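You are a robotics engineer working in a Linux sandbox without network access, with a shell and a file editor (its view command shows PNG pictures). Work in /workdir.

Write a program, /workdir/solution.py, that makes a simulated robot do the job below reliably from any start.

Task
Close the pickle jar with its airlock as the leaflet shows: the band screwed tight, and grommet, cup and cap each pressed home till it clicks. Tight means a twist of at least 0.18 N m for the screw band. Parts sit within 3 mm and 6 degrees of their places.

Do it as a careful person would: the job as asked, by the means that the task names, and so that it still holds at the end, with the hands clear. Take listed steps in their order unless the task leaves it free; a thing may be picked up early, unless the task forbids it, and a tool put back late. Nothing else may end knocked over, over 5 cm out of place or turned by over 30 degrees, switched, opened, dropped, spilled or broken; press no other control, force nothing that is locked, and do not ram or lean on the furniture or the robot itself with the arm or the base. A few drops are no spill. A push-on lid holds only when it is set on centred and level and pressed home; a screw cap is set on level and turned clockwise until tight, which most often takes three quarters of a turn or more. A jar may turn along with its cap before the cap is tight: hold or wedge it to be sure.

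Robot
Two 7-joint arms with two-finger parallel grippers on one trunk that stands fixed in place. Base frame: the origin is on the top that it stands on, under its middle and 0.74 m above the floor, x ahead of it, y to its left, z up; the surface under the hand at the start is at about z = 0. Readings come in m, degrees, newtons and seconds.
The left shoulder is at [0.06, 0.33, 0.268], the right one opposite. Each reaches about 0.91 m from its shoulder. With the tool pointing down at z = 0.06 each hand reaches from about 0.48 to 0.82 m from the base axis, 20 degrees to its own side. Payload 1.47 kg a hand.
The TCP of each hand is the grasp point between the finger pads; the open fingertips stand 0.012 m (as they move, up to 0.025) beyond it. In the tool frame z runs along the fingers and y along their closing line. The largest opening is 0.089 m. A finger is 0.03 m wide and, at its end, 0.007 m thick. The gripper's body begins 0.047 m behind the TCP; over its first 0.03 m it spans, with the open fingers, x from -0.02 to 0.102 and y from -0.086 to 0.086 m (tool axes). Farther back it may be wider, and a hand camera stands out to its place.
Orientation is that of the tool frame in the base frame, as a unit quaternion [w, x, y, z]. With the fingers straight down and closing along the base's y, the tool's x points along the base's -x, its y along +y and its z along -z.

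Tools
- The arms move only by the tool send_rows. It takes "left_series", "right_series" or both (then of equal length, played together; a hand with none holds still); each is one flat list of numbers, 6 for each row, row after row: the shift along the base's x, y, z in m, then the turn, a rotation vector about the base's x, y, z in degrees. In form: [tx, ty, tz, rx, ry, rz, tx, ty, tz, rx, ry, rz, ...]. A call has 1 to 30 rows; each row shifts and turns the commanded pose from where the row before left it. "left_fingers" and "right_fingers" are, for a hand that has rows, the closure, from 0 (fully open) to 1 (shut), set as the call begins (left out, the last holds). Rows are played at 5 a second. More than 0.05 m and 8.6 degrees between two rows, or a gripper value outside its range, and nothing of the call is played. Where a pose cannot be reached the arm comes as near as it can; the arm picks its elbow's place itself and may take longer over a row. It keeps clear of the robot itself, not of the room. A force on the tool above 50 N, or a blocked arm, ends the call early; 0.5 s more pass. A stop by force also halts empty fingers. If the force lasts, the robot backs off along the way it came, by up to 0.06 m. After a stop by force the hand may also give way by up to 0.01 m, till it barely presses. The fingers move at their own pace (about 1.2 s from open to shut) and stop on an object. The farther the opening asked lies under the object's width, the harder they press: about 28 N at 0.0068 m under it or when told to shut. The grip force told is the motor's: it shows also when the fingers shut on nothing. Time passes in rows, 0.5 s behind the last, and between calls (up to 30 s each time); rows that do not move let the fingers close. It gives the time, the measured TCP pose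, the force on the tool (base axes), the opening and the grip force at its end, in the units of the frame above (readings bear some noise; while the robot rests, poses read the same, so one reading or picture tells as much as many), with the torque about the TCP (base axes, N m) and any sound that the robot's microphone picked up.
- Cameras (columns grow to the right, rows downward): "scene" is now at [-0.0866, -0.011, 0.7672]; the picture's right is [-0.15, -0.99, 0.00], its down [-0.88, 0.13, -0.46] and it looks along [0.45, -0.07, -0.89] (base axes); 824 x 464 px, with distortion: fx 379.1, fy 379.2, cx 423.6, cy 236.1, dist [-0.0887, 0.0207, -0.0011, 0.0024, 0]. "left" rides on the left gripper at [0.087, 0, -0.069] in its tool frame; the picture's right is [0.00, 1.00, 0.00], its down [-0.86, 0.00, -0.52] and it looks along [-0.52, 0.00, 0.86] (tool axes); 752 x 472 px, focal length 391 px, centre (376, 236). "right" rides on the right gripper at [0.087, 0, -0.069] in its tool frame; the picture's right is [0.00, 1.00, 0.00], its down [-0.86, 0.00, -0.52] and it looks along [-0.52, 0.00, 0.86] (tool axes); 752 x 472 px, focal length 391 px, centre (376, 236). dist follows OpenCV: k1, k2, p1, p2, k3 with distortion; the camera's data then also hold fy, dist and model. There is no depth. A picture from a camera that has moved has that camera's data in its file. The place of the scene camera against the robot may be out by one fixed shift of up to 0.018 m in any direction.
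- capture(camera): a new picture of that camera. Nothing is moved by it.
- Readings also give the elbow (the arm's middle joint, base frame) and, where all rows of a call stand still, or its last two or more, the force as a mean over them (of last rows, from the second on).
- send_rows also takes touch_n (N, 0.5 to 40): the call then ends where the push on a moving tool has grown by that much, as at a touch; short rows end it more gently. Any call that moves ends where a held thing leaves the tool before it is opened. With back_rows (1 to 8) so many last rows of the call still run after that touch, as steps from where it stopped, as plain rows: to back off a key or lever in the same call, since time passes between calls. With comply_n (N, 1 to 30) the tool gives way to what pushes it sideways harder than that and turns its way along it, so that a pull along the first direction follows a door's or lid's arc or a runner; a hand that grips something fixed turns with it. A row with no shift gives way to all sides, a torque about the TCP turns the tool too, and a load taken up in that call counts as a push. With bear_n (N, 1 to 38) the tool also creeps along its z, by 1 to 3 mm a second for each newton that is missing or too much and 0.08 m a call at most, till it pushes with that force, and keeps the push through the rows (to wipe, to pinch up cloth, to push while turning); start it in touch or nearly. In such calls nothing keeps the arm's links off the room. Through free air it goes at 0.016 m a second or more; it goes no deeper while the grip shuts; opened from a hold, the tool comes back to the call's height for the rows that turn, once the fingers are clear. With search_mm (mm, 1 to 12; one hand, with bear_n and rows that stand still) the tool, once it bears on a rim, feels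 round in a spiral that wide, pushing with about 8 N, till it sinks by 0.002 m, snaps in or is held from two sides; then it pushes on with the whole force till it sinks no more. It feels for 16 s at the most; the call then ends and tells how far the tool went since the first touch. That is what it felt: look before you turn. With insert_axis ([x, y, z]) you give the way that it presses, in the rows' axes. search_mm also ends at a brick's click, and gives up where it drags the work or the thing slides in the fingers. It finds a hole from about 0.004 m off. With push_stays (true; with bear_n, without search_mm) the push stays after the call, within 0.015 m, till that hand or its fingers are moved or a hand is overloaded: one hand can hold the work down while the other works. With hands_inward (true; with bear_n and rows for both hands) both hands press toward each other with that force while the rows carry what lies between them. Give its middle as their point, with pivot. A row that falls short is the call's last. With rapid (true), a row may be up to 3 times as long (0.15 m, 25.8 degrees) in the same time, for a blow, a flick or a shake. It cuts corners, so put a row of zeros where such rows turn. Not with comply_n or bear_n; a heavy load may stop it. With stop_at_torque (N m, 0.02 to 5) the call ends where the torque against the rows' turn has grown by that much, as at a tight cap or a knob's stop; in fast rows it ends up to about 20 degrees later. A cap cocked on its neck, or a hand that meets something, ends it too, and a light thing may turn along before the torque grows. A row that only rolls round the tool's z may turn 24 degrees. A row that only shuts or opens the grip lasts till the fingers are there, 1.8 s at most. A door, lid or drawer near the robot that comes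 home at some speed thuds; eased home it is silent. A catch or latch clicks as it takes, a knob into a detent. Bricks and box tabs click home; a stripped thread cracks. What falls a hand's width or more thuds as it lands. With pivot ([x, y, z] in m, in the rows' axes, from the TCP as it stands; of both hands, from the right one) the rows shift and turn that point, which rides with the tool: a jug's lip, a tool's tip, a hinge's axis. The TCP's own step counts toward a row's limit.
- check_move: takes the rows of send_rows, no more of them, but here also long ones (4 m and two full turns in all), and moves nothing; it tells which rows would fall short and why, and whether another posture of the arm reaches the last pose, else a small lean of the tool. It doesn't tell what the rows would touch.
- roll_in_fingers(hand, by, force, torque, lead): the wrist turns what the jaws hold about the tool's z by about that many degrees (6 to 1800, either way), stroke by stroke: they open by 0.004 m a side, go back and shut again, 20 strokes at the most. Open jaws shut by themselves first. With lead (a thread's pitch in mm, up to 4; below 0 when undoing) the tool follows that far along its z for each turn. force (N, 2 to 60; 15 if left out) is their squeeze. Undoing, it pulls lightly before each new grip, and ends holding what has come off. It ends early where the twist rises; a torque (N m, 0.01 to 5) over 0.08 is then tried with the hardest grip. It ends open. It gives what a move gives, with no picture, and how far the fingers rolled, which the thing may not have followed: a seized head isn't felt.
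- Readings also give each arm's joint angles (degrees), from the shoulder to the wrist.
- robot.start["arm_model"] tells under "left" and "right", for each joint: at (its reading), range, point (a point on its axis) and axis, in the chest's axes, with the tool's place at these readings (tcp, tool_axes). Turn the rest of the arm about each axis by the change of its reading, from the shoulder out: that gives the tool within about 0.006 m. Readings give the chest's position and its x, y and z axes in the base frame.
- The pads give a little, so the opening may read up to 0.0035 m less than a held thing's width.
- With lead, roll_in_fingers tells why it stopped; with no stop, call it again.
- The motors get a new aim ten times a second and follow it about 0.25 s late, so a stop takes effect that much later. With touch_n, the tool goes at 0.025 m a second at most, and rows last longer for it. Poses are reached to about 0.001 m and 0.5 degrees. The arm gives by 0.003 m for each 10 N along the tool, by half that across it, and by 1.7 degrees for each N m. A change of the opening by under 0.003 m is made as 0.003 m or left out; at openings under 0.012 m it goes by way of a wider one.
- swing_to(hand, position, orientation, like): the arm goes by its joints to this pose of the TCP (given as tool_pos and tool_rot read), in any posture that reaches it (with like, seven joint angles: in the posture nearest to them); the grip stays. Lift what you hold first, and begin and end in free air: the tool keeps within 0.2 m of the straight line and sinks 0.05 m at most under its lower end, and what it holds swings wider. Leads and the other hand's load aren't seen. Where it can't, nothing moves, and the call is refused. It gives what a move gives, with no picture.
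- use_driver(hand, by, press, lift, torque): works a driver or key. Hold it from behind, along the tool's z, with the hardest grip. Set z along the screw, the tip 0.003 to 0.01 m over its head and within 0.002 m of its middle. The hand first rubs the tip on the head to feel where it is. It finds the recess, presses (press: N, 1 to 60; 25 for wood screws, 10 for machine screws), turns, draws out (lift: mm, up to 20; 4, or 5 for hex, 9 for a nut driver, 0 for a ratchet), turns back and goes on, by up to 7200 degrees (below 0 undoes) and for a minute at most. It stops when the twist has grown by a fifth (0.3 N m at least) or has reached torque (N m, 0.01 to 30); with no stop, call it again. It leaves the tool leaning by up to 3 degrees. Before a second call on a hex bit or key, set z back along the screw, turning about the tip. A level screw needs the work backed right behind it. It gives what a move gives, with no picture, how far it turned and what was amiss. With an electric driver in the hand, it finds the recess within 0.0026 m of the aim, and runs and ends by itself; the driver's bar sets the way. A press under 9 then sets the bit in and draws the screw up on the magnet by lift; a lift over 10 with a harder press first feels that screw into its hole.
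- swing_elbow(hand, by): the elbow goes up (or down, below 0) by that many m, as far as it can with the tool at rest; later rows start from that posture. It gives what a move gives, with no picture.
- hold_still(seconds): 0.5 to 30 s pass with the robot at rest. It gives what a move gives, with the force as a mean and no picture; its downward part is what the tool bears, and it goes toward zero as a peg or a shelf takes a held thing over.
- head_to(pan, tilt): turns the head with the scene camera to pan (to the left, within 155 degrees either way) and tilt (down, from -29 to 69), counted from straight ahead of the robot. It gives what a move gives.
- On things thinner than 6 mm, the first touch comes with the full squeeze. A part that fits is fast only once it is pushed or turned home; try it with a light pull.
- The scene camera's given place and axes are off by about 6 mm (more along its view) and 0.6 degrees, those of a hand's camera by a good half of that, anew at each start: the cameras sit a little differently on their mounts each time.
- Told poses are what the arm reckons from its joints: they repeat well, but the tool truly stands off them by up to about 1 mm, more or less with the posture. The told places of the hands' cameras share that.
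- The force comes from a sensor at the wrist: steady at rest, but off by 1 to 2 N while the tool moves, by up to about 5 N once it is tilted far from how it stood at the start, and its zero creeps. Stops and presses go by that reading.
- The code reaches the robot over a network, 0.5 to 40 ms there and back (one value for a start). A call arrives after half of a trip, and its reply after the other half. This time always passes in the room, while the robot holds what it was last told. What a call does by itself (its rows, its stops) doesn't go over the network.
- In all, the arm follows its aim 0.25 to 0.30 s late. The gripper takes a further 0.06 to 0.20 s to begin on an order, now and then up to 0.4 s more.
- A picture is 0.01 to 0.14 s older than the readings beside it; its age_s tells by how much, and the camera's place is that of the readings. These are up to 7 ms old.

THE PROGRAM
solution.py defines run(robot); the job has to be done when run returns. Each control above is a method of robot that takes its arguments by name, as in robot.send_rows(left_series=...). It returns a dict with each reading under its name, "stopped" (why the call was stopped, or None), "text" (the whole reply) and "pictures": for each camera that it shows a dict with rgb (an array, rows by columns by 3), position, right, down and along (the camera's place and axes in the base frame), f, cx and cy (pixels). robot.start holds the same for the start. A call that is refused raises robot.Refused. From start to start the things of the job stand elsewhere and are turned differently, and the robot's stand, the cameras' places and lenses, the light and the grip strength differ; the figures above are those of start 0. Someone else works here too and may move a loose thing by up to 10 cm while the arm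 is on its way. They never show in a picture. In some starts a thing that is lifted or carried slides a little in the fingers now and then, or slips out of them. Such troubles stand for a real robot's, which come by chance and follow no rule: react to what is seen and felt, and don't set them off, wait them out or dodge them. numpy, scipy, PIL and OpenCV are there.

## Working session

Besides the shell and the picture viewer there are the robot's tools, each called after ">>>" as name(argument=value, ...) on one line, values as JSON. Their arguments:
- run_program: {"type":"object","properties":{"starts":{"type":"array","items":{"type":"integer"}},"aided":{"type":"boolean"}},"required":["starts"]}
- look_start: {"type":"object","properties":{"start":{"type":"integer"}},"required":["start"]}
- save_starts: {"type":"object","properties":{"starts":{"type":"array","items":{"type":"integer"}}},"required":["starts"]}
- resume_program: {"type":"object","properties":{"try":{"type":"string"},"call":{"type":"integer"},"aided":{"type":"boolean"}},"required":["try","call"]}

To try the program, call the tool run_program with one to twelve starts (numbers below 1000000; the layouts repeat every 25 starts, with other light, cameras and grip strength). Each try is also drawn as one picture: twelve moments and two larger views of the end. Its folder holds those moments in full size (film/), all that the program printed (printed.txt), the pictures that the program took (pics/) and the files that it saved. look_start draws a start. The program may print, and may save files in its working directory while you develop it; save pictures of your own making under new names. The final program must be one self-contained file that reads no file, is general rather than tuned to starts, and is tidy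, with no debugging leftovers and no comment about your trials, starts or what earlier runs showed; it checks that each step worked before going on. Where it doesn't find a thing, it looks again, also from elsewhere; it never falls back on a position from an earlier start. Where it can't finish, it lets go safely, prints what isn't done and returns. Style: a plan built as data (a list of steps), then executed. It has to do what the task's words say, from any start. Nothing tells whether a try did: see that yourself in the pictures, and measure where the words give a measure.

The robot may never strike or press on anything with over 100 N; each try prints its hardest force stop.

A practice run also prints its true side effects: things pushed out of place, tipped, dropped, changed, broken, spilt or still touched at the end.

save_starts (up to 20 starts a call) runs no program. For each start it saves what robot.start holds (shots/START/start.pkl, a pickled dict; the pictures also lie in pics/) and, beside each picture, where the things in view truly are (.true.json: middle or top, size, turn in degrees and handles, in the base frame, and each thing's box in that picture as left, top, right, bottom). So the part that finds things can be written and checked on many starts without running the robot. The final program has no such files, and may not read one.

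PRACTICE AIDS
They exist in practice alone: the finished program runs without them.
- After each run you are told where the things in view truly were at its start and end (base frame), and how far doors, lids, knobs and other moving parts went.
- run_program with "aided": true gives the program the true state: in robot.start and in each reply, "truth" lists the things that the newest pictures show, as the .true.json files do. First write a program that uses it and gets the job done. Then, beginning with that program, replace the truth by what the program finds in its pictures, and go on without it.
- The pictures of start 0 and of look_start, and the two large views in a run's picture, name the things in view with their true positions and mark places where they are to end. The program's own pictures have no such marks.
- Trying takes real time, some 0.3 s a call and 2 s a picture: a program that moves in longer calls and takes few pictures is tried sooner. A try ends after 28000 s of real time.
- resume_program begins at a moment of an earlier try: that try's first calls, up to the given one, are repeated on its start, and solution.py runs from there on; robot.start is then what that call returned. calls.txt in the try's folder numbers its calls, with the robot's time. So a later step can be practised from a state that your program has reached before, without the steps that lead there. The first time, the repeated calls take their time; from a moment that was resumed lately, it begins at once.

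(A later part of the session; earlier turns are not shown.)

```bash
cd /workdir && cat src/e_scene.py src/f_arms.py
```

```text
# ----------------------------------------------------------------------------------------------
# What stands where
# ----------------------------------------------------------------------------------------------
STANCES = [UP, -UP] + [turn(heading(a), tilt) @ UP for tilt, step in ((25, 45), (55, 40), (90, 20), (125, 30), (155, 45))
                       for a in range(0, 360, step)]
UPRIGHT = (.01, .01, .01)


def within_work_area(points):
    return (points[..., 0] > -0.12) & (points[..., 0] < 0.7) & (np.abs(points[..., 1]) < 0.8)


def crossing_point(sightings, level):
    """The point nearest to some lines of sight (picture, pixel), and loosely to a level."""
    A, b = 0.02 * np.outer(UP, UP), 0.02 * level * UP
    for picture, pixel in sightings:
        ray = picture.rays(pixel)
        side = np.eye(3) - np.outer(ray, ray)
        A, b = A + side, b + side @ picture.camera.p
    return np.linalg.solve(A, b)


def level_crosswise(pose):
    """The same pose of a round part, turned about its axis so that its y is level."""
    y = np.cross(UP, pose.axis) if 1 < pose.tilt < 179 else EY - pose.axis[1] * pose.axis
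    return Pose(pose.p, np.c_[np.cross(unit(y), pose.axis), unit(y), pose.axis])


class Scene:
    """The places of the jar, the loose parts and the things round them, as last seen."""

    def __init__(self):
        self.jar, self.jar_is_sure = None, False
        self.leaflet, self.boards = [], []
        self.loose = {}     # the poses of parts that are not on their seats
        self.lost = {}      # where parts that have gone were last
        self.mounted = {}   # the heights of the parts on the jar

    def on_jar(self, height):
        return Pose(self.jar.p + height * UP, self.jar.R)

    def neck(self):
        return Body(NECK, self.on_jar(JAR_HEIGHT - NECK.height / 2))

    def stack(self, see_through=False):
        return [self.neck()] + [Body(part.shape, self.on_jar(height)) for part, height in self.mounted.items()
                                if not (see_through and part.clear)]

    def bodies(self, without=None, see_through=False):
        """Everything that a hand may run into; or, seeing through what is clear, everything that hides."""
        loose = [Body(part.shape, pose) for part, pose in self.loose.items()
                 if part is not without and not (see_through and part.clear)]
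        jar = [Body(JAR, self.jar)] + self.stack(see_through)[see_through:] if self.jar else []
        return self.leaflet + self.boards + loose + jar

    def obstacles(self, without=None):
        unseen = [ALL_LOW_THINGS] * (self.jar is None) + [ANY_LEAFLET] * (not self.leaflet)
        return self.bodies(without) + FIXTURES + unseen

    def tower(self):
        """The jar's neck and all that is on it, as one body."""
        feet = [(body.pose.p[2] - body.shape.height / 2) / MM for body in self.stack()]
        shape = Solid(*[(inner, outer, round(bottom + foot - min(feet), 1), round(top + foot - min(feet), 1))
                        for body, foot in zip(self.stack(), feet) for inner, outer, bottom, top in body.shape.given])
        return Body(shape, self.on_jar(min(feet) * MM + shape.height / 2 - self.jar.p[2]))

    def screens(self, without=None):
        return self.bodies(without, see_through=True)

    def floor_under(self, points):
        """Height of the table or board under each point."""
        level = np.zeros(len(points))
        for board in self.boards:
            if board.shape is BOARD:
                level[board.distance(points * [1, 1, 0] + board.pose.p[2] * UP) < 0] = 2 * BOARD.half[2]
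        return level

    def candidates(self, pictures, colour, extent, level, screens):
        """Places where a colour shows, the ones seen in most pictures first, each with those pictures."""
        sightings = [(picture, pixel, picture.on_level(pixel, level)) for picture in pictures
                     for pixel in picture.spots(colour, extent, level)]
        sightings = [s for s in sightings if within_work_area(s[2]) and s[0].shows(s[2][None], screens)[0]]
        groups = []
        for sighting in sightings:
            group = next((g for g in groups if norm(g[0][2] - sighting[2]) < 0.012 + extent / 3
                          and all(s[0] is not sighting[0] for s in g)), None)
            groups.append([sighting]) if group is None else group.append(sighting)
        groups.sort(key=len, reverse=True)
        return [(crossing_point([s[:2] for s in group], level), [s[0] for s in group]) for group in groups]

    def find_leaflet(self, pictures):
        """Finds the edge on which the leaflet's front stands, and sets up its two sheets behind that."""
        points = [np.zeros((0, 3))]
        for picture in pictures:
            paper = cv2.morphologyEx(np.uint8(picture.mask(PAPER_COLOUR)), cv2.MORPH_CLOSE, np.ones((5, 5), np.uint8))
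            for contour in cv2.findContours(paper, cv2.RETR_EXTERNAL, cv2.CHAIN_APPROX_NONE)[0]:
                if cv2.contourArea(contour) > 1500:
                    rim = picture.on_level(contour[::3, 0], 0)
                    rim = rim[(rim[:, 0] > 0.2) & within_work_area(rim)]
                    points.append(rim[picture.coloured(rim - 0.008 * EX, TABLE_COLOUR)])
        points = np.vstack(points)
        if len(points) < 30:
            return
        tallies = [(np.convolve(np.histogram(points @ heading(a), np.arange(-0.6, 1.2, 0.002))[0], [1, 1, 1], "same"), a)
                   for a in range(-50, 51)]
        tally, bearing = max(tallies, key=lambda t: t[0].max())
        front, out, along = -0.599 + 0.002 * tally.argmax(), heading(bearing), heading(bearing + 90)
        first, last = np.percentile(points[np.abs(points @ out - front) < 0.004] @ along, [1, 99])
        width = max(2 * LEAFLET_WIDTH - (last - first), last - first)
        lean = np.degrees(np.arctan2(LEAFLET_DEPTH / 2, LEAFLET_HEIGHT))
        sheet = Block(0.004, width, np.hypot(LEAFLET_DEPTH / 2, LEAFLET_HEIGHT))
        middle = (front + LEAFLET_DEPTH / 2) * out + (first + last) / 2 * along + LEAFLET_HEIGHT / 2 * UP
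        self.leaflet = [Body(sheet, Pose(middle - side * LEAFLET_DEPTH / 4 * out, turn(UP, bearing) @ turn(EY, side * lean)))
                        for side in (1, -1)]

    def find_boards(self, pictures):
        """Finds the pale boards in a view from above that is pieced together from the pictures."""
        step, top = 0.004, 2 * BOARD.half[2]
        grid = np.stack(np.meshgrid(np.arange(0, 0.55, step), np.arange(-0.74, 0.74, step), [top]), -1)[:, :, 0]
        points, votes = grid.reshape(-1, 3), 0
        for picture in pictures:
            votes = votes + picture.shows(points, self.screens()) * (2 * picture.coloured(points, BOARD_COLOUR) - 1.0)
        wood = np.float32(np.sign(votes)).reshape(grid.shape[:2])
        offsets = np.stack(np.meshgrid(*[np.arange(-46, 47) * step] * 2, [0]), -1)[:, :, 0]
        responses = []
        for bearing in range(0, 180, 3):
            depth = BOARD.distance(offsets @ turn(UP, bearing))
            inside, around = depth < 0, (depth >= 0) & (depth < 0.016)
            kernel = np.float32(inside / inside.sum() - around / around.sum())
            responses.append(cv2.filter2D(wood, -1, kernel, borderType=cv2.BORDER_CONSTANT))
        responses, self.boards = np.array(responses), []
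        while responses.max() > 0.8 and len(self.boards) < 6:
            k, row, column = np.unravel_index(responses.argmax(), responses.shape)
            board = Body(BOARD, Pose(grid[row, column] - top / 2 * UP, turn(UP, 3 * k)))
            responses[:, board.distance(grid) < 0.03] = 0
            board.pose = fit(board, pictures, leeway((8, 8, .1), (.01, .01, 3)), self.screens(), 5 * MM).pose
            self.boards.append(board)
            for side in (1, -1):
                socket = Body(SOCKET, board.pose @ standing([side * SOCKET_OFFSET, 0, (top + SOCKET.height) / 2]))
                seen = fit(socket, pictures, leeway((2, 2, 3), (.01, .01, .01)), self.screens(), 5 * MM, 1.5 * MM)
                if seen.support > 0.5 and self.colour_share(Body(SOCKET, seen.pose), BOARD_COLOUR, pictures, []) > 0.4:
                    self.boards.append(socket)

    def find_jar(self, pictures):
        """Finds the jar by its colour, then its outline and its neck; tells whether it did."""
        screens, best = self.leaflet, None
        for place, showing in self.candidates(pictures, JAR_COLOUR, 0.125, 0.07, screens)[:4]:
            for bearing in range(0, 90, 15):
                seen = fit(Body(JAR, Pose(place * [1, 1, 0], turn(UP, bearing))), showing[:3],
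                           leeway((15, 15, .1), (.01, .01, 10)), screens, 16 * MM)
                if best is None or seen.merit > best.merit:
                    best = seen
        if best is None or best.support < 0.45:
            return False
        self.jar = best.pose
        return True

    def fit_tower(self, pictures, wobble=0.8 * MM):
        """Sets the jar's place by its neck and what is on it, if they show near where they should."""
        tower = self.tower()
        seen = fit(tower, pictures, leeway((6, 6, 1), UPRIGHT), self.leaflet, 8 * MM, wobble)
        if seen.count < 60 or seen.support < 0.45:
            return False
        self.jar, self.jar_is_sure = self.jar.shifted((seen.pose.p - tower.pose.p) * [1, 1, 0]), True
        return True

    def update_jar(self, pictures):
        """Confirms the jar where it was or finds it elsewhere; notes if there is a doubt."""
        before, should_show = self.jar, False
        if not pictures or before and self.fit_tower(pictures):
            return
        if before:
            seen = fit(Body(JAR, before), pictures, leeway((3, 3, .1), (.01, .01, 5)), self.leaflet, 5 * MM)
            should_show = seen.count > 60
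            if should_show and seen.support > 0.45:
                return
        found = self.find_jar(pictures)
        if not (found and self.fit_tower(pictures)):
            self.jar = before or self.jar
            self.jar_is_sure &= not (found or should_show)

    @staticmethod
    def colour_share(body, colour, pictures, screens):
        core = body.pose.to_world(body.shape.core)
        found = np.concatenate([picture.coloured(core, colour)[picture.shows(core, screens)] for picture in pictures])
        return found.mean() if len(found) > 5 else 0.0

    def looks_right(self, part, seen, pictures, screens, support=0.5):
        return (seen.support > support and seen.count > 20
                and self.colour_share(Body(part.shape, seen.pose), part.colour, pictures, screens) > 0.3)

    def find_part(self, part, pictures, near=None):
        """Fits a part in any stance to the patches of its colour, on the table or on the jar."""
        screens, best = self.screens(part), None
        found = self.candidates(pictures, part.colour, part.shape.extent, 0.017, screens)
        if self.jar:
            found += [c for c in self.candidates(pictures, part.colour, part.shape.extent, part.seat, screens)
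                      if norm((c[0] - self.jar.p)[:2]) < 0.06]
        if near is not None:
            found.sort(key=lambda c: norm(c[0] - near))
        for place, showing in found[:5]:
            showing = sorted(showing, key=lambda picture: norm(picture.camera.p - place))[:3]
            seen = self.best_stance(part, place, showing, screens)
            if self.looks_right(part, seen, showing, screens) and (best is None or seen.merit > best.merit):
                best = seen
                if best.support > 0.66:
                    break
        return best

    def best_stance(self, part, place, pictures, screens):
        ranked = []
        for axis in STANCES:
            body = Body(part.shape, standing(place, axis) @ standing(-part.shape.middle))
            outlines = [Outline(body, picture, screens) for picture in pictures]
            merit = sum(o.best_shift(4 * MM / o.picture.pixel_size(place))[1] for o in outlines if len(o) > 8)
            ranked.append((merit + (abs(axis[2]) == 1), body))
        ranked.sort(key=lambda r: -r[0])
        fits = [fit(body, pictures, leeway((6, 6, 6), (15, 15, .01)), screens, 5 * MM) for _, body in ranked[:8]]
        fits.sort(key=lambda seen: -seen.merit)
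        fits = [fit(Body(part.shape, pose), pictures, leeway((4, 4, 4), (10, 10, .01)), screens, 2 * MM)
                for seen in fits[:2] for pose in (seen.pose, seen.pose @ Pose(2 * part.shape.middle, TOOL_DOWN))]
        return max(fits, key=lambda seen: seen.merit - 40 * seen.count * max(self.unrest(part, seen.pose) - 4 * MM, 0))

    def unrest(self, part, pose):
        """How far a part at a pose would float above what is under it, or be sunk into it."""
        hull = Body(part.shape, pose).hull()
        return abs(min([hull[:, 2].min()] + [body.distance(hull).min() for body in self.bodies(part)]))

    def refit(self, part, pose, pictures):
        """Fits a part near a pose, flat on the table or a board if it nearly is; None if it isn't there."""
        start, slack = level_crosswise(pose), leeway((2, 2, 2), (3, 3, .01))
        spin, tilt = start.inverse() @ pose, 90 * round(pose.tilt / 90)
        flat = start.turned(align(pose.axis, unit(pose.axis * ([1, 1, 0] if tilt == 90 else UP))))
        lift = self.floor_under(pose.p[None])[0] - Body(part.shape, flat).hull()[:, 2].min()
        if abs(pose.tilt - tilt) < 6 and abs(lift) < 5 * MM:
            start = flat.shifted(lift * UP)
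            slack = leeway((.3, 3, 3), (4, .1, .01)) if tilt == 90 else leeway((3, 3, .3), UPRIGHT)
        screens = self.screens(part)
        seen = fit(Body(part.shape, start), pictures, slack, screens, 5 * MM, swell=0.2 * MM)
        return seen.pose @ spin if self.looks_right(part, seen, pictures, screens, 0.38) else None

    def update_part(self, part, pictures):
        seen = pictures and self.find_part(part, pictures, self.loose[part].p if part in self.loose else None)
        if seen:
            self.loose[part] = self.refit(part, seen.pose, pictures) or seen.pose
        return bool(seen)

    def review(self, pictures, but):
        """Looks for the loose parts that these pictures should show and do not."""
        for part, pose in list(self.loose.items()):
            body, screens = Body(part.shape, pose), self.screens(part)
            showing = [picture for picture in pictures if picture.shows(body.hull(), screens).mean() > 0.6]
            if part is not but and showing and self.colour_share(body, part.colour, showing, screens) < 0.2:
                self.update_part(part, pictures)

    def is_seated(self, part, pose):
        off = pose.p - self.on_jar(self.mounted.get(part, part.seat)).p
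        return norm(off[:2]) < 2.6 * MM and abs(off[2]) < 2.4 * MM and pose.tilt < 5.5

    def mount(self, part):
        self.loose.pop(part, None)
        self.mounted[part] = part.seat

    def unmount(self, part):
        """Notes that a part, and so all that came after it, may not be on its seat."""
        for later in PARTS[PARTS.index(part):]:
            if later in self.mounted:
                self.loose[later] = self.on_jar(self.mounted.pop(later))


# ----------------------------------------------------------------------------------------------
# Moving the arms
# ----------------------------------------------------------------------------------------------
PARKED = np.radians([-150, -14, 0, 112, 0, 82, 0])  # back and outward, so that the shoulder is off the work too


@dataclass
class Load:
    """A part in the hand."""
    part: Part
    hold: Pose      # the part in the tool's axes; its y lies along the closing line
    width: float    # its width where it is gripped, unsqueezed
    closed: float   # the fingers' opening on it

    def shape(self):
        return Solid(*self.part.shape.given, squash=self.closed / self.width if self.part.squeeze < 1 else 1)

    def balls(self):
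        points = self.hold.to_world(self.shape().hull[::2])
        return np.c_[points, np.full(len(points), MM)]


class Arms:
    """Moves one arm at a time round the things of the scene, while the other is parked."""

    def __init__(self, rig, scene):
        self.rig, self.scene = rig, scene
        self.rng = np.random.default_rng(0)
        self.hand, self.load = "left", None

    def space(self, hand=None, without=None):
        hand = hand or self.hand
        other = self.rig.posture(OTHER[hand]) if hand == self.hand else PARKED
        return Space(hand, [body.distance for body in self.scene.obstacles(without)], other)

    def pose(self):
        return self.rig.pose(self.hand)

    def posture(self):
        return self.rig.posture(self.hand)

    def balls(self):
        balls = hand_balls(self.rig.width(self.hand))
        return np.vstack([balls, self.load.balls()]) if self.load else balls

    def grips(self, part, width):
        """Whether the fingers hold a part by a wall of some width; a soft part may give."""
        return self.rig.squeeze(self.hand) > 3 and part.squeeze * width - 0.004 < self.rig.width(self.hand) < width + 0.004

    def check_load(self):
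        if self.load:
            self.load.closed = self.rig.width(self.hand)
            if not self.grips(self.load.part, self.load.width):
                part, self.load = self.load.part, None
                self.scene.lost[part] = self.pose().p
                raise Setback(f"the {part.name} has slipped out of the fingers")

    def switch_to(self, hand):
        if hand != self.hand:
            self.park()
            self.hand = hand

    def park(self):
        if np.abs(self.posture() - PARKED).max() > 0.2 and not self.travel(PARKED):
            raise Setback(f"the {self.hand} arm finds no way to its rest")

    def travel(self, goal):
        """Swings to a posture, planning anew where the arm strays; tells whether it got there."""
        for attempt in range(4):
            if attempt == 2:
                self.back_out()
            routes = list(islice(self.space().routes(self.posture(), goal, self.balls(), self.rng), attempt + 1))
            if not routes:
                return False
            route = routes[-1]
            try:
                arrived = self.rig.swing_through(self.hand, route)
            finally:
                self.check_load()
            if arrived:
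                return True
        return False

    def back_out(self):
        """Takes the hand a little way toward open space in a straight line."""
        way = SHOULDER[self.hand] + [0.3, 0, 0.1] - self.pose().p
        for shift in (0.08 * unit(way), 0.05 * UP, 0.04 * unit(way)):
            if self.can_glide(self.pose().shifted(shift), margin=0.01):
                self.glide(self.pose().shifted(shift))
                break

    def can_glide(self, goal, without=None, margin=0.0):
        return self.space(without=without).line(self.posture(), goal, self.balls(), margin) is not None

    def glide(self, goal, step=0.025, **options):
        """Moves the tool in a straight line; tells whether a touch ended the move."""
        if self.space().line(self.posture(), goal, NO_BALLS) is None:
            raise Setback(f"the {self.hand} arm has no room for a straight move")
        for _ in range(2):
            stopped = self.rig.line(self.hand, goal, step, **options)
            self.check_load()
            if stopped or norm(self.pose().p - goal.p) < 1.3 * MM:
                break
        if not (stopped and "touch_n" in options) and norm(self.pose().p - goal.p) > 4 * MM:
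            raise Setback(f"the {self.hand} hand fell short: {stopped}")
        return bool(stopped)

    def rise_to(self, level, way=UP):
        """Goes along a way till the hand and its load are above a level, as far as there is room."""
        balls = self.balls()
        need = level - (self.pose().to_world(balls[:, :3])[:, 2] - balls[:, 3]).min()
        for length in np.linspace(need, 0, 6)[:-1] if need > 2 * MM else ():
            goal = self.pose().shifted(way * length)
            if self.can_glide(goal):
                self.glide(goal)
                break
```

```bash
cd /workdir && cat src/g_look.py src/h_grasp.py
```

```text
# ----------------------------------------------------------------------------------------------
# Looking
# ----------------------------------------------------------------------------------------------
SURVEY = (("left", 0.0), ("left", 0.22), ("left", 0.45), ("right", -0.55), ("right", -0.33), ("right", -0.1))


def aimed(target, bearing, slant, distance):
    """The tool's pose from which its camera looks at a point, slanting from the vertical toward a bearing."""
    R = turn(UP, bearing) @ turn(EY, angle_between(NOMINAL_MOUNT.axis, UP) - slant) @ TOOL_DOWN
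    return Pose(target - R @ (NOMINAL_MOUNT.p + distance * NOMINAL_MOUNT.axis), R)


class Eyes:
    """Takes the hands' cameras to good places and keeps the scene up to date."""

    def __init__(self, arms):
        self.arms, self.rig, self.scene = arms, arms.rig, arms.scene
        self.mounts = {hand: (NOMINAL_MOUNT, 0.0) for hand in HANDS}
        self.casts = {}

    def own_screens(self, hand, q):
        other = self.rig.posture(OTHER[hand]) if hand == self.arms.hand else PARKED
        balls = np.vstack([whole_arm(hand, q)[:len(ARM_BALLS)], whole_arm(OTHER[hand], other), MAST_BALLS])
        return [Body(Balls(balls), standing([0, 0, 0]))]

    def load_screen(self, tool):
        load = self.arms.load
        return [Body(load.shape(), tool @ load.hold)] if load else []

    def view(self, hand, tool, q):
        return View(tool, self.mounts[hand][0], self.rig.width(hand), self.rig.robot.start["pictures"][hand],
                    self.own_screens(hand, q) + self.load_screen(tool))

    def picture(self, of_load=False):
        hand, tool = self.arms.hand, self.arms.pose()
        shot, width = self.rig.robot.capture(camera=hand)["pictures"][hand], self.rig.width(hand)
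        if hand not in self.casts:
            self.casts[hand] = Picture(shot, tool.p, NOMINAL_MOUNT, width).colour_cast()
        if self.mounts[hand][1] < 0.9 and width > 0.06 and not self.arms.load:
            measured = measure_mount(Picture(shot, tool.p, NOMINAL_MOUNT, width))
            self.mounts[hand] = max(self.mounts[hand], measured, key=lambda mount: mount[1])
        screens = self.own_screens(hand, self.arms.posture()) + ([] if of_load else self.load_screen(tool))
        return Picture(shot, tool.p, self.mounts[hand][0], width, screens, self.casts[hand])

    def free_hands(self):
        return (self.arms.hand,) if self.arms.load else HANDS

    def standpoints(self, hand, poses, most=4.0):
        """Cost, pose and posture for those of some poses that a hand can take with room to spare."""
        space, near = self.arms.space(hand), self.rig.posture(hand)
        balls = self.arms.balls() if hand == self.arms.hand else hand_balls(OPEN)
        return [(cost + 0.4 * (hand != self.arms.hand), pose, q) for pose in poses if space.tool_gap(pose, balls) > 0.012
                for cost, q in space.postures(pose, near, 1) if cost < most]

    def go_and_look(self, hand, q):
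        self.arms.switch_to(hand)
        return self.picture() if self.arms.travel(q) else None

    def overlook(self, hand, place, bearing=0.0):
        """A wide picture of the table round a place, if the hand can get to take one."""
        poses = [aimed(place, bearing + more, slant, 0.42) for more in (0, -40, 40) for slant in (12, 25)]
        for _, _, q in (self.standpoints(hand, poses[:1], 1.5) + sorted(self.standpoints(hand, poses[1:], 1.5), key=first))[:3]:
            picture = self.go_and_look(hand, q)
            if picture:
                return [picture]
        return []

    def survey(self, anew=False):
        """Looks over the whole table, from other places if it is done anew, and notes what stands where."""
        pictures = []
        for hand, y in SURVEY if self.arms.hand == "left" else SURVEY[::-1]:
            if hand in self.free_hands():
                x, aside, bearing = self.arms.rng.uniform([0.08, -0.1, -70], [0.42, 0.1, 70]) if anew else (0.29, 0, 0)
                pictures += self.overlook(hand, np.array([x, y + aside, 0]), bearing)
        scene = self.scene
        if not scene.leaflet:
            scene.find_leaflet(pictures)
        scene.update_jar(pictures)
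        if len(scene.boards) < 3:
            scene.find_boards(pictures)
        for part in PARTS:
            if part not in scene.mounted and not (self.arms.load and self.arms.load.part is part):
                scene.update_part(part, pictures)

    def look_at(self, body, screens, count=2, distance=0.26):
        """Pictures of a body from clearly different sides."""
        options = []
        for hand in self.free_hands():
            poses = [aimed(body.pose.p, bearing, slant, distance) for bearing in range(0, 360, 30) for slant in (10, 28, 44)]
            options += [(cost, hand, q, self.view(hand, pose, q)) for cost, pose, q in self.standpoints(hand, poses)]
        if not options:
            return []
        shown = np.array([len(Outline(body, view, screens)) for *_, view in options])
        costs = np.array([cost for cost, *_ in options]) + 3 * (1 - shown / max(shown.max(), 1))
        costs += self.arms.rng.uniform(0, 0.15, len(costs))
        pictures = []
        for _ in range(min(count + 3, len(options))):
            k = costs.argmin()
            costs[k] = np.inf
            picture = self.go_and_look(*options[k][1:3])
            if picture:
                pictures.append(picture)
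                if len(pictures) == count:
                    break
                apart = np.array([angle_between(view.camera.axis, picture.camera.axis) for *_, view in options])
                costs += 4 * np.maximum(0, 1 - apart / 45) + np.array([hand != self.arms.hand for _, hand, *_ in options])
        return pictures

    def locate_jar(self):
        """Makes sure of the jar's place."""
        scene = self.scene
        for attempt in range(5):
            if scene.jar and attempt < 2:
                before, scene.jar_is_sure = scene.jar, False
                scene.update_jar(self.look_at(scene.tower(), scene.leaflet, distance=0.26 + 0.06 * attempt))
                if scene.jar_is_sure and norm(scene.jar.p - before.p) < 0.03:
                    return
            else:
                self.survey(anew=True)
                if scene.jar_is_sure:
                    return
        raise Setback("the jar is not to be seen")

    def locate(self, part):
        """The pose of a loose part, from near by; it is searched for if it isn't where it was."""
        scene = self.scene
        for attempt in range(6):
            if part in scene.loose:
                before = scene.loose[part]
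                pictures = self.look_at(Body(part.shape, before), scene.screens(part), 2 + (before.tilt > 10 or attempt > 0))
                scene.update_jar(pictures)
                if scene.update_part(part, pictures) and norm(scene.loose[part].p - before.p) < 0.025:
                    scene.review(pictures, part)
                    if not scene.jar_is_sure:
                        self.locate_jar()
                    return scene.loose[part]
                if scene.loose[part] is before:
                    scene.lost[part] = scene.loose.pop(part).p
            elif part in scene.lost:
                place = scene.lost.pop(part) * [1, 1, 0]
                hand = self.arms.hand
                scene.update_part(part, self.overlook(hand, place, -40) + self.overlook(hand, place, 40))
            else:
                self.survey(anew=True)
        raise Setback(f"the {part.name} is not to be seen")

    def peer_at(self, body, screens):
        """Pictures of a body under the hand from its left and right; the tool is shifted but not turned."""
        arms, home = self.arms, self.arms.pose()
        space, balls, q = arms.space(), arms.balls(), arms.posture()
        side = unit(home.R[:, 1] * [1, 1, 0])
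        ahead, pictures = np.cross(side, UP), []
        for sign in (1, -1):
            options = []
            for x, y, z in product(np.arange(-0.12, 0.13, 0.03), (0.045, 0.025), (0, 0.03, 0.06)):
                pose = home.shifted(x * ahead + sign * y * side + z * UP)
                view = View(pose, self.mounts[arms.hand][0], self.rig.width(arms.hand),
                            self.rig.robot.start["pictures"][arms.hand], self.load_screen(pose))
                steepness = unit(view.camera.p - body.pose.p)[2]
                options.append((len(Outline(body, view, screens)) * min(steepness, 0.85) * (0.7 + 7 * y), pose))
            for merit, pose in sorted(options, key=first, reverse=True)[:25]:
                there = merit > 5 and space.line(q, pose, balls, 0.008)
                if there and arms.can_glide(pose, margin=0.008) and space.line(there[0], home, balls):
                    arms.glide(pose)
                    pictures.append(self.picture())
                    break
        return pictures

    def measure_hold(self):
        """Sees how the load lies between the fingers."""
        load, picture = self.arms.load, self.picture(of_load=True)
        shape, expected = load.shape(), picture.tool @ load.hold
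        swell = 0.8 * MM
        seen = fit(Body(shape, expected), [picture], leeway((.5, .5, .8), (.01, .2, .01)), swell=swell)
        slid = max((fit(Body(shape, expected.shifted(-drop * UP)), [picture], leeway((3, .5, 5), (.01, 8, .01)),
                        reach=6 * MM, swell=swell) for drop in (0, 0.005, 0.012)), key=lambda result: result.merit)
        if slid.support > seen.support + 0.07:
            seen = slid
        if seen.support > 0.35:
            load.hold = picture.tool.inverse() @ seen.pose
        return seen.support > 0.35


# ----------------------------------------------------------------------------------------------
# Choosing how to take a part, so that it can also be set on the jar
# ----------------------------------------------------------------------------------------------
HOVER = 0.055      # how far over its grasp the hand stops to look
LET_GO = 0.005     # how much the fingers open to let go
SPINS = range(0, 360, 15)


@dataclass
class Grasp:
    tool: Pose      # in the part's axes
    width: float
    cost: float


@dataclass
class Pick:
    cost: float
    hand: str
    grasp: Grasp
    pose: Pose          # the part's, turned about its axis to suit the grasp
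    opening: float
    posture: np.ndarray


def grasps(part, lean):
    """Ways to hold a part with the fingers leaning from its axis by some degrees, the firmest first."""
    shape, R, found = part.shape, turn(EY, lean) @ TOOL_DOWN, {}
    for rank, (bottom, top, radius) in enumerate(part.grips):
        width, wall = 2 * radius * MM, np.outer(np.arange(bottom + .1, top, .2) * MM - shape.height / 2, UP)
        tip, balls = fingertip(width), hand_balls(width + 3 * MM)
        for anchor, aside, deep in product(wall[::-30], (0, -6, 6, -11, 11), (2.5, 4, 5.5, 7, 8.5, 10, 11.5, 14, 17)):
            tool = Pose(anchor - R @ [aside * MM, 0, tip - deep * MM], R)
            x, _, z = tool.to_local(wall).T
            held = (np.abs(x) < 13 * MM) & (z < tip - MM) & (z > tip - 28 * MM)
            length, key = 0.2 * held.sum(), (rank, *np.round(tool.p / (1.2 * MM)))
            if length < min(4.5, 0.55 * (top - bottom)) or key in found:
                continue
            if (shape.distance(tool.to_world(balls[:, :3])) - balls[:, 3]).min() > 1.2 * MM:
                wanted = min(top - bottom, max(9, 0.33 * (top - bottom)))
                cost = 0.8 * rank + 2 * max(0, 1 - length / wanted) + 30 * abs(x[held].mean())
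                found[key] = Grasp(tool, width, cost + 3 * norm(wall[held].mean(0) - shape.middle))
    return sorted(found.values(), key=lambda grasp: grasp.cost)


def way_off(tool):
    """The way along the pads that is nearest to straight up."""
    return unit(UP - tool.R[2, 1] * tool.R[:, 1])


class Planner:
    def __init__(self, arms):
        self.arms, self.rig, self.scene = arms, arms.rig, arms.scene

    def fall(self, part, tool, width, grace=0.0):
        """How far above its seat a part must be let go for the fingers to stay off the jar; None if too far."""
        balls = np.vstack([finger_balls(w) for w in np.linspace(part.squeeze * width, width + LET_GO, 2 + 3 * (part.squeeze < .5))]
                          + [BODY_BALLS])
        falls = np.arange(0, part.may_fall + grace + 1e-6, 0.4 * MM if part.may_fall < 0.005 else MM)
        points = (self.scene.on_jar(part.seat) @ tool).to_world(balls[:, :3]) + falls[:, None, None] * UP
        gaps = np.min([body.distance(points) - balls[:, 3] for body in self.scene.stack()], (0, 2))
        clear = np.flatnonzero(gaps < 0.9 * MM).max(initial=-1) + 1
        return falls[clear] if clear < len(falls) else None

    def ways_onto(self, hand, place, tool, rise, balls, spins=SPINS[::2]):
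        """Cost, pose and first posture of the ways to bring a tool, given in a place's axes, down on that place."""
        space, found = self.arms.space(hand), []
        for spin in spins:
            goal = place.turned(turn(UP, spin)) @ tool
            way = space.way_down(goal, rise * UP, balls, self.rig.posture(hand))
            if way:
                found.append((way[0], goal, way[1]))
        return sorted(found, key=first)

    def placings(self, hand, part, tool, width, fall=0.0):
        balls = hand_balls(width + LET_GO)
        return self.ways_onto(hand, self.scene.on_jar(part.seat + fall), tool, part.sinks - fall + 0.025, balls)

    def clear_grasps(self, part, pose, lean, handicap):
        """For each turn about a part's axis, the best grasp with room round it: cost, grasp, part's pose, opening."""
        poses = [level_crosswise(pose) @ Pose(np.zeros(3), turn(UP, spin)) for spin in SPINS]
        R = turn(EY, lean) @ TOOL_DOWN
        poses = [p for p in poses if (p.R @ R)[2, 2] < -0.25 and abs(p.R[2, 1]) < 0.6]
        if not poses:
            return []
        near = [body for body in self.scene.obstacles(part) if body.distance(pose.p) < 0.2]
        space = Space(self.arms.hand, [body.distance for body in near], PARKED)
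        best = [(np.inf,)] * len(poses)
        rated = [(grasp.cost + extra, grasp) for grasp in grasps(part, lean) if (extra := handicap(grasp)) is not None]
        for rating, grasp in sorted(rated, key=first)[:100]:
            if all(rating >= entry[0] for entry in best):
                break
            tools = [p @ grasp.tool for p in poses]
            closed = finger_balls(part.squeeze * grasp.width)
            shut_gaps = space.gap(np.array([tool.to_world(closed[:, :3]) for tool in tools]), closed[:, 3])
            for spare in (0.009, 0.005, 0.003) if shut_gaps.max() > 2 * MM else ():
                balls = hand_balls(grasp.width + 2 * spare)
                gaps = space.gap(np.array([tool.to_world(balls[:, :3]) for tool in tools]), balls[:, 3])
                for k, gap in enumerate(np.minimum(gaps, shut_gaps)):
                    cost = rating + 100 * max(0, 0.005 - gap) + 60 * (0.009 - spare)
                    if gap > 2 * MM and cost < best[k][0]:
                        best[k] = cost, grasp, poses[k], grasp.width + 2 * spare
        return [entry for entry in best if len(entry) > 1]

    def picks(self, part, pose, handicap, sequel):
        """Ways to pick a part up, the best first.

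        `handicap(grasp)` and `sequel(hand, grasp, pose)` are the costs of what is to follow, or None if it can't.
        """
        def awkwardness(lean):
            return 1.5 * (lean != 0) + (lean / 64) ** 2 + (min(abs(abs(lean) - pose.tilt), 90) / 64) ** 2

        found, spaces = [], {hand: self.arms.space(hand) for hand in HANDS}
        for lean in sorted(range(-165, 181, 15), key=awkwardness):
            if found and awkwardness(lean) + 0.9 > min(pick.cost for pick in found):
                break
            for cost, grasp, spun, opening in self.clear_grasps(part, pose, lean, handicap):
                tool = spun @ grasp.tool
                for hand, space in spaces.items():
                    way = space.way_down(tool, HOVER * way_off(tool), hand_balls(opening), self.rig.posture(hand), [.04] * 2)
                    after = sequel(hand, grasp, spun) if way else None
                    if after is not None:
                        total = awkwardness(lean) + cost + way[0] + after + 0.2 * (hand != self.arms.hand)
                        found.append(Pick(total, hand, grasp, spun, opening, way[1]))
        return sorted(found, key=lambda pick: pick.cost)

    def picks_for_jar(self, part, pose):
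        known = {}

        def handicap(grasp):
            fall = self.fall(part, grasp.tool, grasp.width)
            return None if fall is None else 30 * fall

        def sequel(hand, grasp, _):
            key = hand, grasp.tool.R.tobytes()
            if key not in known:
                known[key] = self.placings(hand, part, grasp.tool, grasp.width, self.fall(part, grasp.tool, grasp.width))
            return known[key][0][0] if known[key] else None

        return self.picks(part, pose, handicap, sequel)

    def layings(self, hand, part, tool, width):
        """Cost, pose and first posture of ways to lay a part on a free spot, as nearly at rest as may be."""
        space, balls = self.arms.space(hand), hand_balls(width + LET_GO)
        spots = np.array(list(product(np.arange(0.14, 0.5, 0.02), np.arange(-0.5, 0.51, 0.02), [0.008])))
        room = np.min([body.distance(spots) for body in self.scene.obstacles(part)], 0)
        reach = np.array([norm((spots - SHOULDER[side])[:, :2]) for side in HANDS])
        merit, places = 20 * np.minimum(room, 0.09) - np.abs(reach - 0.38).max(0), []
        for _ in range(5):
            places.append(spots[merit.argmax()] * [1, 1, 0])
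            merit[norm(spots - places[-1]) < 0.08] = -np.inf
        for off in range(0, 91, 15):
            found = []
            for tilt in {sign * (part.rests + more) for sign in (1, -1) for more in (off, -off)}:
                lying = Pose(np.zeros(3), turn(tool.R[:, 1], tilt))
                lift = MM - Body(part.shape, lying).hull()[:, 2].min()
                low = ((lying @ tool).to_world(balls[:, :3])[:, 2] - balls[:, 3]).min()
                if low + lift > -0.004:
                    held = lying.shifted(max(lift, 3 * MM - low) * UP) @ tool
                    found += [way for place in places for way in self.ways_onto(hand, standing(place), held, 0.06, balls)
                              if space.tool_gap(way[1], balls) > 2 * MM]
            if found:
                return sorted(found, key=first)
        return []

    def picks_for_table(self, part, pose):
        """Ways to pick up a part that can't go on the jar as it lies, so as to lay it down better."""
        def handicap(grasp):
            lean = angle_between(grasp.tool.axis, -UP)
            return max(0, abs(lean - part.rests) - 50) / 10

        return self.picks(part, pose, handicap, lambda hand, grasp, _: 0.0)

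    def sweep(self, hand, q, opening):
        """How far, up to 170 degrees, a hand can turn clockwise where it is."""
        space, balls, pose = self.arms.space(hand), hand_balls(opening), tool_pose(hand, q)
        for angle in range(10, 180, 10):
            moved = space.line(q, pose.turned(turn(UP, -angle)), balls, 0.008)
            if not moved or not within_limits(moved[0], np.radians(6)):
                return angle - 10
            q = moved[0]
        return 170

    def strokes(self, hand, part, tool, opening):
        """Ways down on a part on the jar, those that leave most room for turning it first."""
        ways = self.ways_onto(hand, self.scene.on_jar(self.scene.mounted[part]), tool, 0.04, hand_balls(opening))
        sweeps = [self.sweep(hand, q, opening) for *_, q in ways]
        return sorted([(cost + 250 / sweep, goal, q) for (cost, goal, q), sweep in zip(ways, sweeps) if sweep > 50], key=first)
```

```bash
cd /workdir && cat src/b3_things.py src/c_space.py src/d_rig.py
```

```text
# ----------------------------------------------------------------------------------------------
# The things of the job
# ----------------------------------------------------------------------------------------------
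@dataclass(eq=False)
class Part:
    name: str
    shape: Solid
    colour: Colour
    seat: float          # height of its middle once it is set on the jar
    sinks: float         # how far it goes down from the rim that takes it to its seat
    grips: tuple         # walls to take it by (bottom, top and radius in mm), the best first
    onto: "Part" = None  # the part that takes it, if not the jar's neck
    may_fall: float = 0  # how far above its seat it may be let go
    pinch: float = 0.008  # how far under its width the fingers are sent
    squeeze: float = 1   # the share of its width that is left then
    clear: bool = False  # whether it can be seen through
    rests: float = 0     # the tilt at which it is laid on the table


GUARD = Part("guard", Solid((0, 19.55, 0, 3.1), (0, 5.9, 0, 20.2), (0, 5.1, 0, 21)),
             Colour((-150, -110), (0.5, 9)), 0.127, 0.0235, ((3.1, 20.2, 5.9), (0, 3.1, 19.55)), may_fall=0.018)
SEAL = Part("seal", Solid((17, 19.3, 0, 7.7), (17, 24, 5.3, 7.7)),
            Colour((-45, -21), (0.66, 9)), 0.139, 0.0053, ((5.3, 7.7, 24),), may_fall=0.0036, pinch=0.048, squeeze=0.46)
LID = Part("lid", Solid((7.85, 16, 0, 7), (7.85, 24, 4.2, 7), (7.85, 12.85, 0, 17.9)),
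           Colour(saturation=(0, 0.11), brightness=(100, 999)), 0.148, 0.0042, ((7, 17.9, 12.85), (4.2, 7, 24)), SEAL)
BAND = Part("band", Solid((25, 27.4, 0, 16.9), (18.35, 27.4, 15.2, 16.9)),
            Colour((-92, -60), (0.58, 9), (50, 999)), 0.146, 0.0085, ((0, 16.9, 27.4),), LID)
GROMMET = Part("grommet", Solid((4.8, 6.8, 0, 16.8), (4.8, 11.4, 8.1, 16.8)),
               Colour(saturation=(0, 0.26), brightness=(0, 70)), 0.159, 0.007, ((8.1, 16.8, 11.4),), LID, squeeze=0.8)
CUP = Part("cup", Solid((0, 4.3, 0, 59.5), (0, 19, 20.2, 22.2), (17.2, 19, 20.2, 68)),
           Colour((50, 235), (0.02, 0.3), (85, 999)), 0.181, 0.0195, ((20.2, 68, 19),), GROMMET, clear=True, rests=90)
BELL = Part("bell", Solid((6.7, 10.35, 0, 30.4), (0, 10.35, 28, 30.4)),
            Colour((95, 145), (0.27, 9)), 0.194, 0.028, ((0, 30.4, 10.35),), CUP, may_fall=0.025)
CAP = Part("cap", Solid((19.4, 22.05, 0, 11.9), (0, 21.25, 9.4, 13)),
           Colour((-21, 8), (0.58, 9)), 0.212, 0.0084, ((0, 11.9, 22.05),), CUP)
PARTS = (GUARD, SEAL, LID, BAND, GROMMET, CUP, BELL, CAP)

JAR = Flask((56, 0), (53.7, 95), (39, 114))
JAR_COLOUR = Colour((-175, -55), (0.12, 0.7), (0, 175))
NECK = Solid((20.4, 23.9, 0, 23.4))
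NECK_COLOUR = Colour((-175, -112), (0.17, 0.5), (70, 999))
JAR_HEIGHT = 0.14
BOARD = Block(0.32, 0.08, 0.01)
BOARD_COLOUR = Colour((-88, -54), (0.15, 0.36), (115, 999))
SOCKET = Solid((4.6, 12.5, 0, 14))
SOCKET_OFFSET = 0.045
PAPER_COLOUR = Colour(saturation=(0, 0.19), brightness=(85, 999))
TABLE_COLOUR = Colour((-62, -34), (0.3, 0.62))
LEAFLET_WIDTH, LEAFLET_DEPTH, LEAFLET_HEIGHT = 0.42, 0.193, 0.267
FIXTURES = [Body(shape, standing([*place[:2], shape.height / 2])) for shape, place in (
    (Solid((0, 66, 0, 14), (0, 48, 0, 170)), SHOULDER["left"]), (Solid((0, 66, 0, 14), (0, 48, 0, 170)), SHOULDER["right"]),
    (Solid((0, 80, 0, 14), (0, 30, 0, 760)), (0, 0)))]
ALL_LOW_THINGS = Body(Block(3, 3, 0.3), standing([0, 0, 0]))
ANY_LEAFLET = Body(Block(0.4, 1, 2 * LEAFLET_HEIGHT), standing([0.56, 0, 0]))


# ----------------------------------------------------------------------------------------------
# Room to move: the robot as balls, the things as distance fields
# ----------------------------------------------------------------------------------------------
ARM_BALLS = np.array([  # link, centre in the link's axes (right arm), radius
    (0, 0, 0, -.23, .05), (0, 0, 0, -.17, .048), (0, 0, 0, -.11, .048), (0, 0, 0, -.05, .052), (0, 0, 0, 0, .056),
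    (1, 0, .07, 0, .052), (1, 0, .115, 0, .05), (1, 0, .11, .06, .05), (1, 0, .09, .12, .05), (1, 0, .02, .14, .05),
    (1, 0, 0, .19, .048), (2, -.0525, 0, -.05, .048), (2, -.02, 0, -.01, .052), (2, 0, -.02, 0, .052),
    (3, 0, -.10, 0, .048), (3, -.04, -.10, .06, .048), (3, -.0775, -.07, .11, .046), (3, -.0775, 0, .13, .046),
    (3, -.0775, 0, .18, .044), (4, 0, 0, -.13, .042), (4, 0, .04, -.09, .04), (4, 0, .07, -.05, .04),
    (4, 0, .07, 0, .04), (5, 0, 0, 0, .046), (5, -.04, 0, .01, .046), (5, -.076, 0, 0, .046),
    (5, -.076, 0, .04, .042), (5, -.076, 0, .075, .042)])
BODY_BALLS = np.array(  # the gripper's body and camera: centre in the tool's axes, radius
    [(0, y, z, r) for y in (-.028, 0, .028) for z, r in ((-.07, .026), (-.095, .03), (-.125, .034))]
    + [(x, y, -.055, .009) for x in (-.014, .014) for y in (-.044, -.022, 0, .022, .044)]
    + [(-.044, 0, -.095, .022), (-.044, 0, -.115, .022), (-.05, 0, -.17, .018), (.094, 0, -.08, .025),
       (.07, 0, -.1, .012), (.05, 0, -.113, .012)])
ROUGH_HAND = np.array([(0, -.06, -.06, .025), (0, .06, -.06, .025), (0, 0, -.09, .052), (0, -.035, 0, .02),
                       (0, .035, 0, .02), (.094, 0, -.08, .025)])
NO_BALLS = np.array([(0, 0, 0, -1.0)])
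SHOULDER_BACK = np.radians(-62)  # leaning back farther, the arm is apt to choose a posture of its own
MAST_BALLS = np.array([(0, 0, z, .028) for z in np.arange(.12, .76, .04)] + [(.01, 0, .05, .07), (-.05, 0, .8, .07)])
BEHIND_MAST = np.array([(x, 0, z, .14) for x in (-.12, -.3) for z in (.05, .2, .35, .5, .65)])


def finger_balls(width):
    """The fingers and their knuckles at an opening, in the tool's axes."""
    tip, y = fingertip(width), width / 2
    half = [(x, y + .0035, tip - z, .0035) for x in (-.012, -.006, 0, .006, .012) for z in (.0035, .009, .016, .024, .034)]
    half += [(x, y + out, tip - .001, .001) for x in (-.015, .015) for out in (.001, .006)]
    half += [(x, y + .009, tip - z, .0045) for x in (-.0065, 0, .0065) for z in (.0128, .022, .032)]
    half += [(x, y + .011, tip - .046, .009) for x in (-.008, .008)]
    corner = np.array([y + .036 + .1 * (OPEN - width), -.069 + .3 * (OPEN - width)])
    half += [(0, *((1 - s) * np.array([y + .013, tip - .046]) + s * corner), .01) for s in (.35, .7, 1)]
    half = np.array(half)
    return np.vstack([half, half * [1, -1, 1, 1]])


def hand_balls(width):
    return np.vstack([finger_balls(width), BODY_BALLS])


def arm_balls(hand, Q):
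    origins, axes = link_frames(hand, Q)
    local = ARM_BALLS[:, 1:4] * [1, JOINT_SIGN[hand][0], 1]
    centres = [origins[int(k)] + axes[int(k)] @ c for k, c in zip(ARM_BALLS[:, 0], local)]
    return np.stack(centres, -2), origins[6], axes[6]


def whole_arm(hand, q):
    """The balls of an arm and, generously, of its gripper."""
    centres, p, R = arm_balls(hand, q)
    gripper = np.array([(0, y, z, .045) for y in (-.04, .04) for z in (-.02, -.09)] + [(.09, 0, -.08, .025)])
    return np.vstack([np.c_[centres, ARM_BALLS[:, 4]], np.c_[gripper[:, :3] @ R.T + p, gripper[:, 3]]])


def ball_gap(a, a_radii, b, b_radii):
    return (norm(a[..., :, None, :] - b[..., None, :, :]) - a_radii[:, None] - b_radii).min((-1, -2))


class Space:
    """What one arm has to keep clear of. Each obstacle is a function from points to distances."""

    def __init__(self, hand, obstacles, other_posture):
        self.hand, self.obstacles = hand, obstacles
        self.foreign = np.vstack([whole_arm(OTHER[hand], other_posture) + [0, 0, 0, .015], MAST_BALLS, BEHIND_MAST])

    def gap(self, points, radii):
        distance = points[..., 2]
        for obstacle in self.obstacles:
            distance = np.minimum(distance, obstacle(points))
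        return (distance - radii).min(-1)

    def tool_gap(self, pose, balls):
        return self.gap(pose.to_world(balls[:, :3]), balls[:, 3])

    def arm_gap(self, Q):
        """Clearance of the arm's links from the room, and of arm and gripper from the robot itself."""
        centres, p, R = arm_balls(self.hand, Q)
        link, radii = ARM_BALLS[:, 0], ARM_BALLS[:, 4]
        gripper = ROUGH_HAND[:, :3] @ np.swapaxes(R, -1, -2) + p[..., None, :]

        def links(first, last):
            chosen = (link >= first) & (link <= last)
            return centres[..., chosen, :], radii[chosen]

        hand, foreign = (gripper, ROUGH_HAND[:, 3]), (self.foreign[:, :3], self.foreign[:, 3])
        return np.minimum.reduce([
            self.gap(*links(2, 5)) - 0.015,
            ball_gap(*links(4, 5), *links(0, 1)) - 0.008,
            ball_gap(*hand, *links(0, 1)) - 0.03,
            ball_gap(*hand, *links(3, 4)) - 0.008,
            ball_gap(*links(1, 5), *foreign) - 0.01,
            ball_gap(*hand, *foreign) - 0.01])

    def path_gaps(self, Q, balls):
        """Clearance of the arm, clearance of the hand, and the TCP's place at each posture."""
        origins, axes = link_frames(self.hand, Q)
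        points = balls[:, :3] @ np.swapaxes(axes[6], -1, -2) + origins[6][:, None]
        return self.arm_gap(Q), self.gap(points, balls[:, 3]), origins[6]

    def postures(self, pose, near, count=3):
        """A few clear and comfortable postures for a pose, with their costs, the best first."""
        Q = postures_for(self.hand, pose)
        Q = Q[Q[:, 1] > SHOULDER_BACK]
        if not len(Q):
            return []
        room = np.minimum(Q - JOINT_LOW, JOINT_HIGH - Q)
        cost = (12 * np.maximum(0, 0.25 - room) ** 2).sum(1) + 0.4 * Q[:, 2] ** 2 + 0.15 * Q[:, 4] ** 2
        agility = np.linalg.svd(jacobian(self.hand, Q)[0], compute_uv=False)[:, -1]
        cost += 0.06 * np.abs(Q - near).sum(1) + 40 * np.maximum(0, 0.075 - agility)
        order = np.argsort(cost)[:60:2]
        Q, gap = Q[order], self.arm_gap(Q[order])
        cost = cost[order] + 30 * np.maximum(0, 0.02 - gap)
        chosen = []
        for k in np.argsort(cost):
            if gap[k] > 0 and len(chosen) < count and all(np.abs(Q[k] - q).max() > 0.2 for _, q in chosen):
                chosen.append((cost[k], Q[k]))
        return chosen

    def line(self, q, goal, balls, margin=0.0):
        """The posture at the end of a straight move, and the arm's clearance on the way; None if it isn't clear."""
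        path = follow_line(self.hand, q, goal)
        if path is None:
            return None
        arm, tool, _ = self.path_gaps(path, balls)
        return (path[-1], arm.min()) if arm.min() > min(0, arm[0]) - MM and tool.min() > min(margin, tool[0]) - MM else None

    def way_down(self, goal, rise, balls, near, farther=()):
        """The cost of coming to a pose in a line from `rise` off it, and the posture to begin with; or None.

        The line begins higher by the steps in `farther`, as far as the arm allows.
        """
        for cost, q in self.postures(goal, near, 2):
            moved = self.line(q, goal.shifted(rise), balls)
            if moved:
                cost += 30 * max(0, 0.015 - moved[1])
                for step in farther:
                    q = moved[0]
                    moved = self.line(q, tool_pose(self.hand, q).shifted(step * UP), balls, 0.01)
                    if not moved or moved[0][1] < SHOULDER_BACK:
                        return cost + 0.2, q
                return cost, moved[0]
        return None

    def routes(self, a, b, balls, rng, margin=0.025):
        """Lists of postures to swing through from a to b: directly, by raised postures, then by random detours."""
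        end_arm, end_tool, end_place = self.path_gaps(np.array([a, b]), balls)

        def clear(x, y):
            steps = int(np.abs((y - x) * [1, 1, 1, 1, .6, .6, .3]).max() / 0.03) + 2
            arm, tool, place = self.path_gaps(x + (y - x) * np.linspace(0, 1, steps)[:, None], balls)
            leeway = 0.15 * norm(place[:, None] - end_place)
            return ((arm > np.minimum(0, (end_arm + leeway).min(1)) - 0.003).all()
                    and (tool > np.minimum(margin, (end_tool + leeway).min(1)) - 0.003).all())

        def raised(q):
            pose = tool_pose(self.hand, q)
            outward = unit((pose.p - SHOULDER[self.hand]) * [1, 1, 0])
            options = [q]
            for up, out in ((.08, 0), (.08, .06), (.18, 0), (.18, .08), (.12, -.08), (.24, -.1)):
                path = follow_line(self.hand, q, pose.shifted(up * UP + out * outward))
                if path is not None and path[-1, 1] > SHOULDER_BACK - 0.1 and clear(q, path[-1]):
                    options.append(path[-1])
            return options

        if clear(a, b):
            yield [b]
        starts, ends = raised(a), raised(b)
        for i, j in sorted(np.ndindex(len(starts), len(ends)), key=sum)[1:]:
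            if clear(starts[i], ends[j]):
                yield [starts[i]] * (i > 0) + [ends[j]] * (j > 0) + [b]
                break
        for _ in range(200):
            x, y = starts[rng.integers(len(starts))], ends[rng.integers(len(ends))]
            via = x + (y - x) * rng.uniform(0.2, 0.8) + rng.normal(0, 0.4, 7)
            if within_limits(via) and via[1] > SHOULDER_BACK and self.arm_gap(via) > 0 and clear(x, via) and clear(via, y):
                yield [x] * (x is not a) + [via] + [y] * (y is not b) + [b]


# ----------------------------------------------------------------------------------------------
# The robot's controls
# ----------------------------------------------------------------------------------------------
class Setback(Exception):
    """A step did not go as planned; it may be tried anew."""


def as_list(values):
    return [float(v) for v in np.ravel(values)]


class Rig:
    """Calls the robot and keeps its latest readings."""

    def __init__(self, robot):
        self.robot = robot
        self.state = dict(robot.start)
        self.aim = {}      # the commanded pose of each hand, where it is known
        self.snaps = 0     # how many clicks have been heard

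    def call(self, control, **arguments):
        self.aim.pop(arguments.get("hand"), None)
        reply = getattr(self.robot, control)(**arguments)
        self.state.update(reply)
        self.snaps += any(sound in str(reply.get("heard")) for sound in ("snap", "click"))
        return reply

    def pose(self, hand):
        w, x, y, z = self.state[hand + "_tool_rot"]
        return Pose(np.array(self.state[hand + "_tool_pos"]), Rotation.from_quat([x, y, z, w]).as_matrix())

    def posture(self, hand):
        return np.radians(self.state[hand + "_joint angles"])

    def width(self, hand):
        return self.state[hand + "_width"]

    def force(self, hand):
        return np.array(self.state[hand + "_force"])

    def moment(self, hand):
        return np.array(self.state[hand + "_moment"])

    def squeeze(self, hand):
        return self.state[hand + "_gripper_force"]

    def rows(self, hand, rows, width=None, **options):
        """Plays rows; tells why they were stopped, or None."""
        if width is not None:
            options[hand + "_fingers"] = float(np.clip(1 - width / OPEN, 0, 1))
        self.aim.pop(hand, None)
        return self.call("send_rows", **{hand + "_series": as_list(rows)}, **options)["stopped"]

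    def line(self, hand, goal, step=0.025, **options):
        known, now = hand in self.aim, self.aim.get(hand, self.pose(hand))
        shift, spin = goal.p - now.p, np.degrees(to_rotvec(goal.R @ now.R.T))
        count = min(int(max(norm(shift) / step, norm(spin) / 7)) + 1, 30)
        stopped = self.rows(hand, np.tile(np.r_[shift, spin] / count, (count, 1)), **options)
        if known and not stopped and norm(self.pose(hand).p - goal.p) < 1.3 * MM:
            self.aim[hand] = goal
        return stopped

    def stay(self, hand, count=1, width=None, **options):
        return self.rows(hand, np.zeros((count, 6)), width, **options)

    def fingers(self, hand, width):
        aim = self.aim.get(hand)
        if not self.stay(hand, 1, width) and aim:
            self.aim[hand] = aim

    def swing(self, hand, q, splits=3):
        """Swings to a posture, in halves if the whole is refused; tells whether the arm is in it."""
        pose = tool_pose(hand, q)
        x, y, z, w = Rotation.from_matrix(pose.R).as_quat()
        try:
            stopped = self.call("swing_to", hand=hand, position=as_list(pose.p), orientation=as_list([w, x, y, z]),
                                like=as_list(np.degrees(q)))["stopped"]
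        except self.robot.Refused:
            half = (self.posture(hand) + q) / 2
            return splits > 0 and self.swing(hand, half, splits - 1) and self.swing(hand, q, splits - 1)
        if stopped:
            raise Setback(f"the {hand} arm was stopped on its way: {stopped}")
        self.aim[hand] = pose
        strays = norm(arm_balls(hand, self.posture(hand))[0] - arm_balls(hand, q)[0])
        return strays[ARM_BALLS[:, 0] > 1].max() < 0.05

    def swing_through(self, hand, route):
        """Follows a route in pieces short enough for the arm to keep to it."""
        for goal in route:
            start = self.posture(hand)
            pieces = int(np.abs(goal - start)[:6].max() / 0.9) + 1
            if not all(self.swing(hand, start + (goal - start) * k / pieces) for k in range(1, pieces + 1)):
                return False
        return True
```

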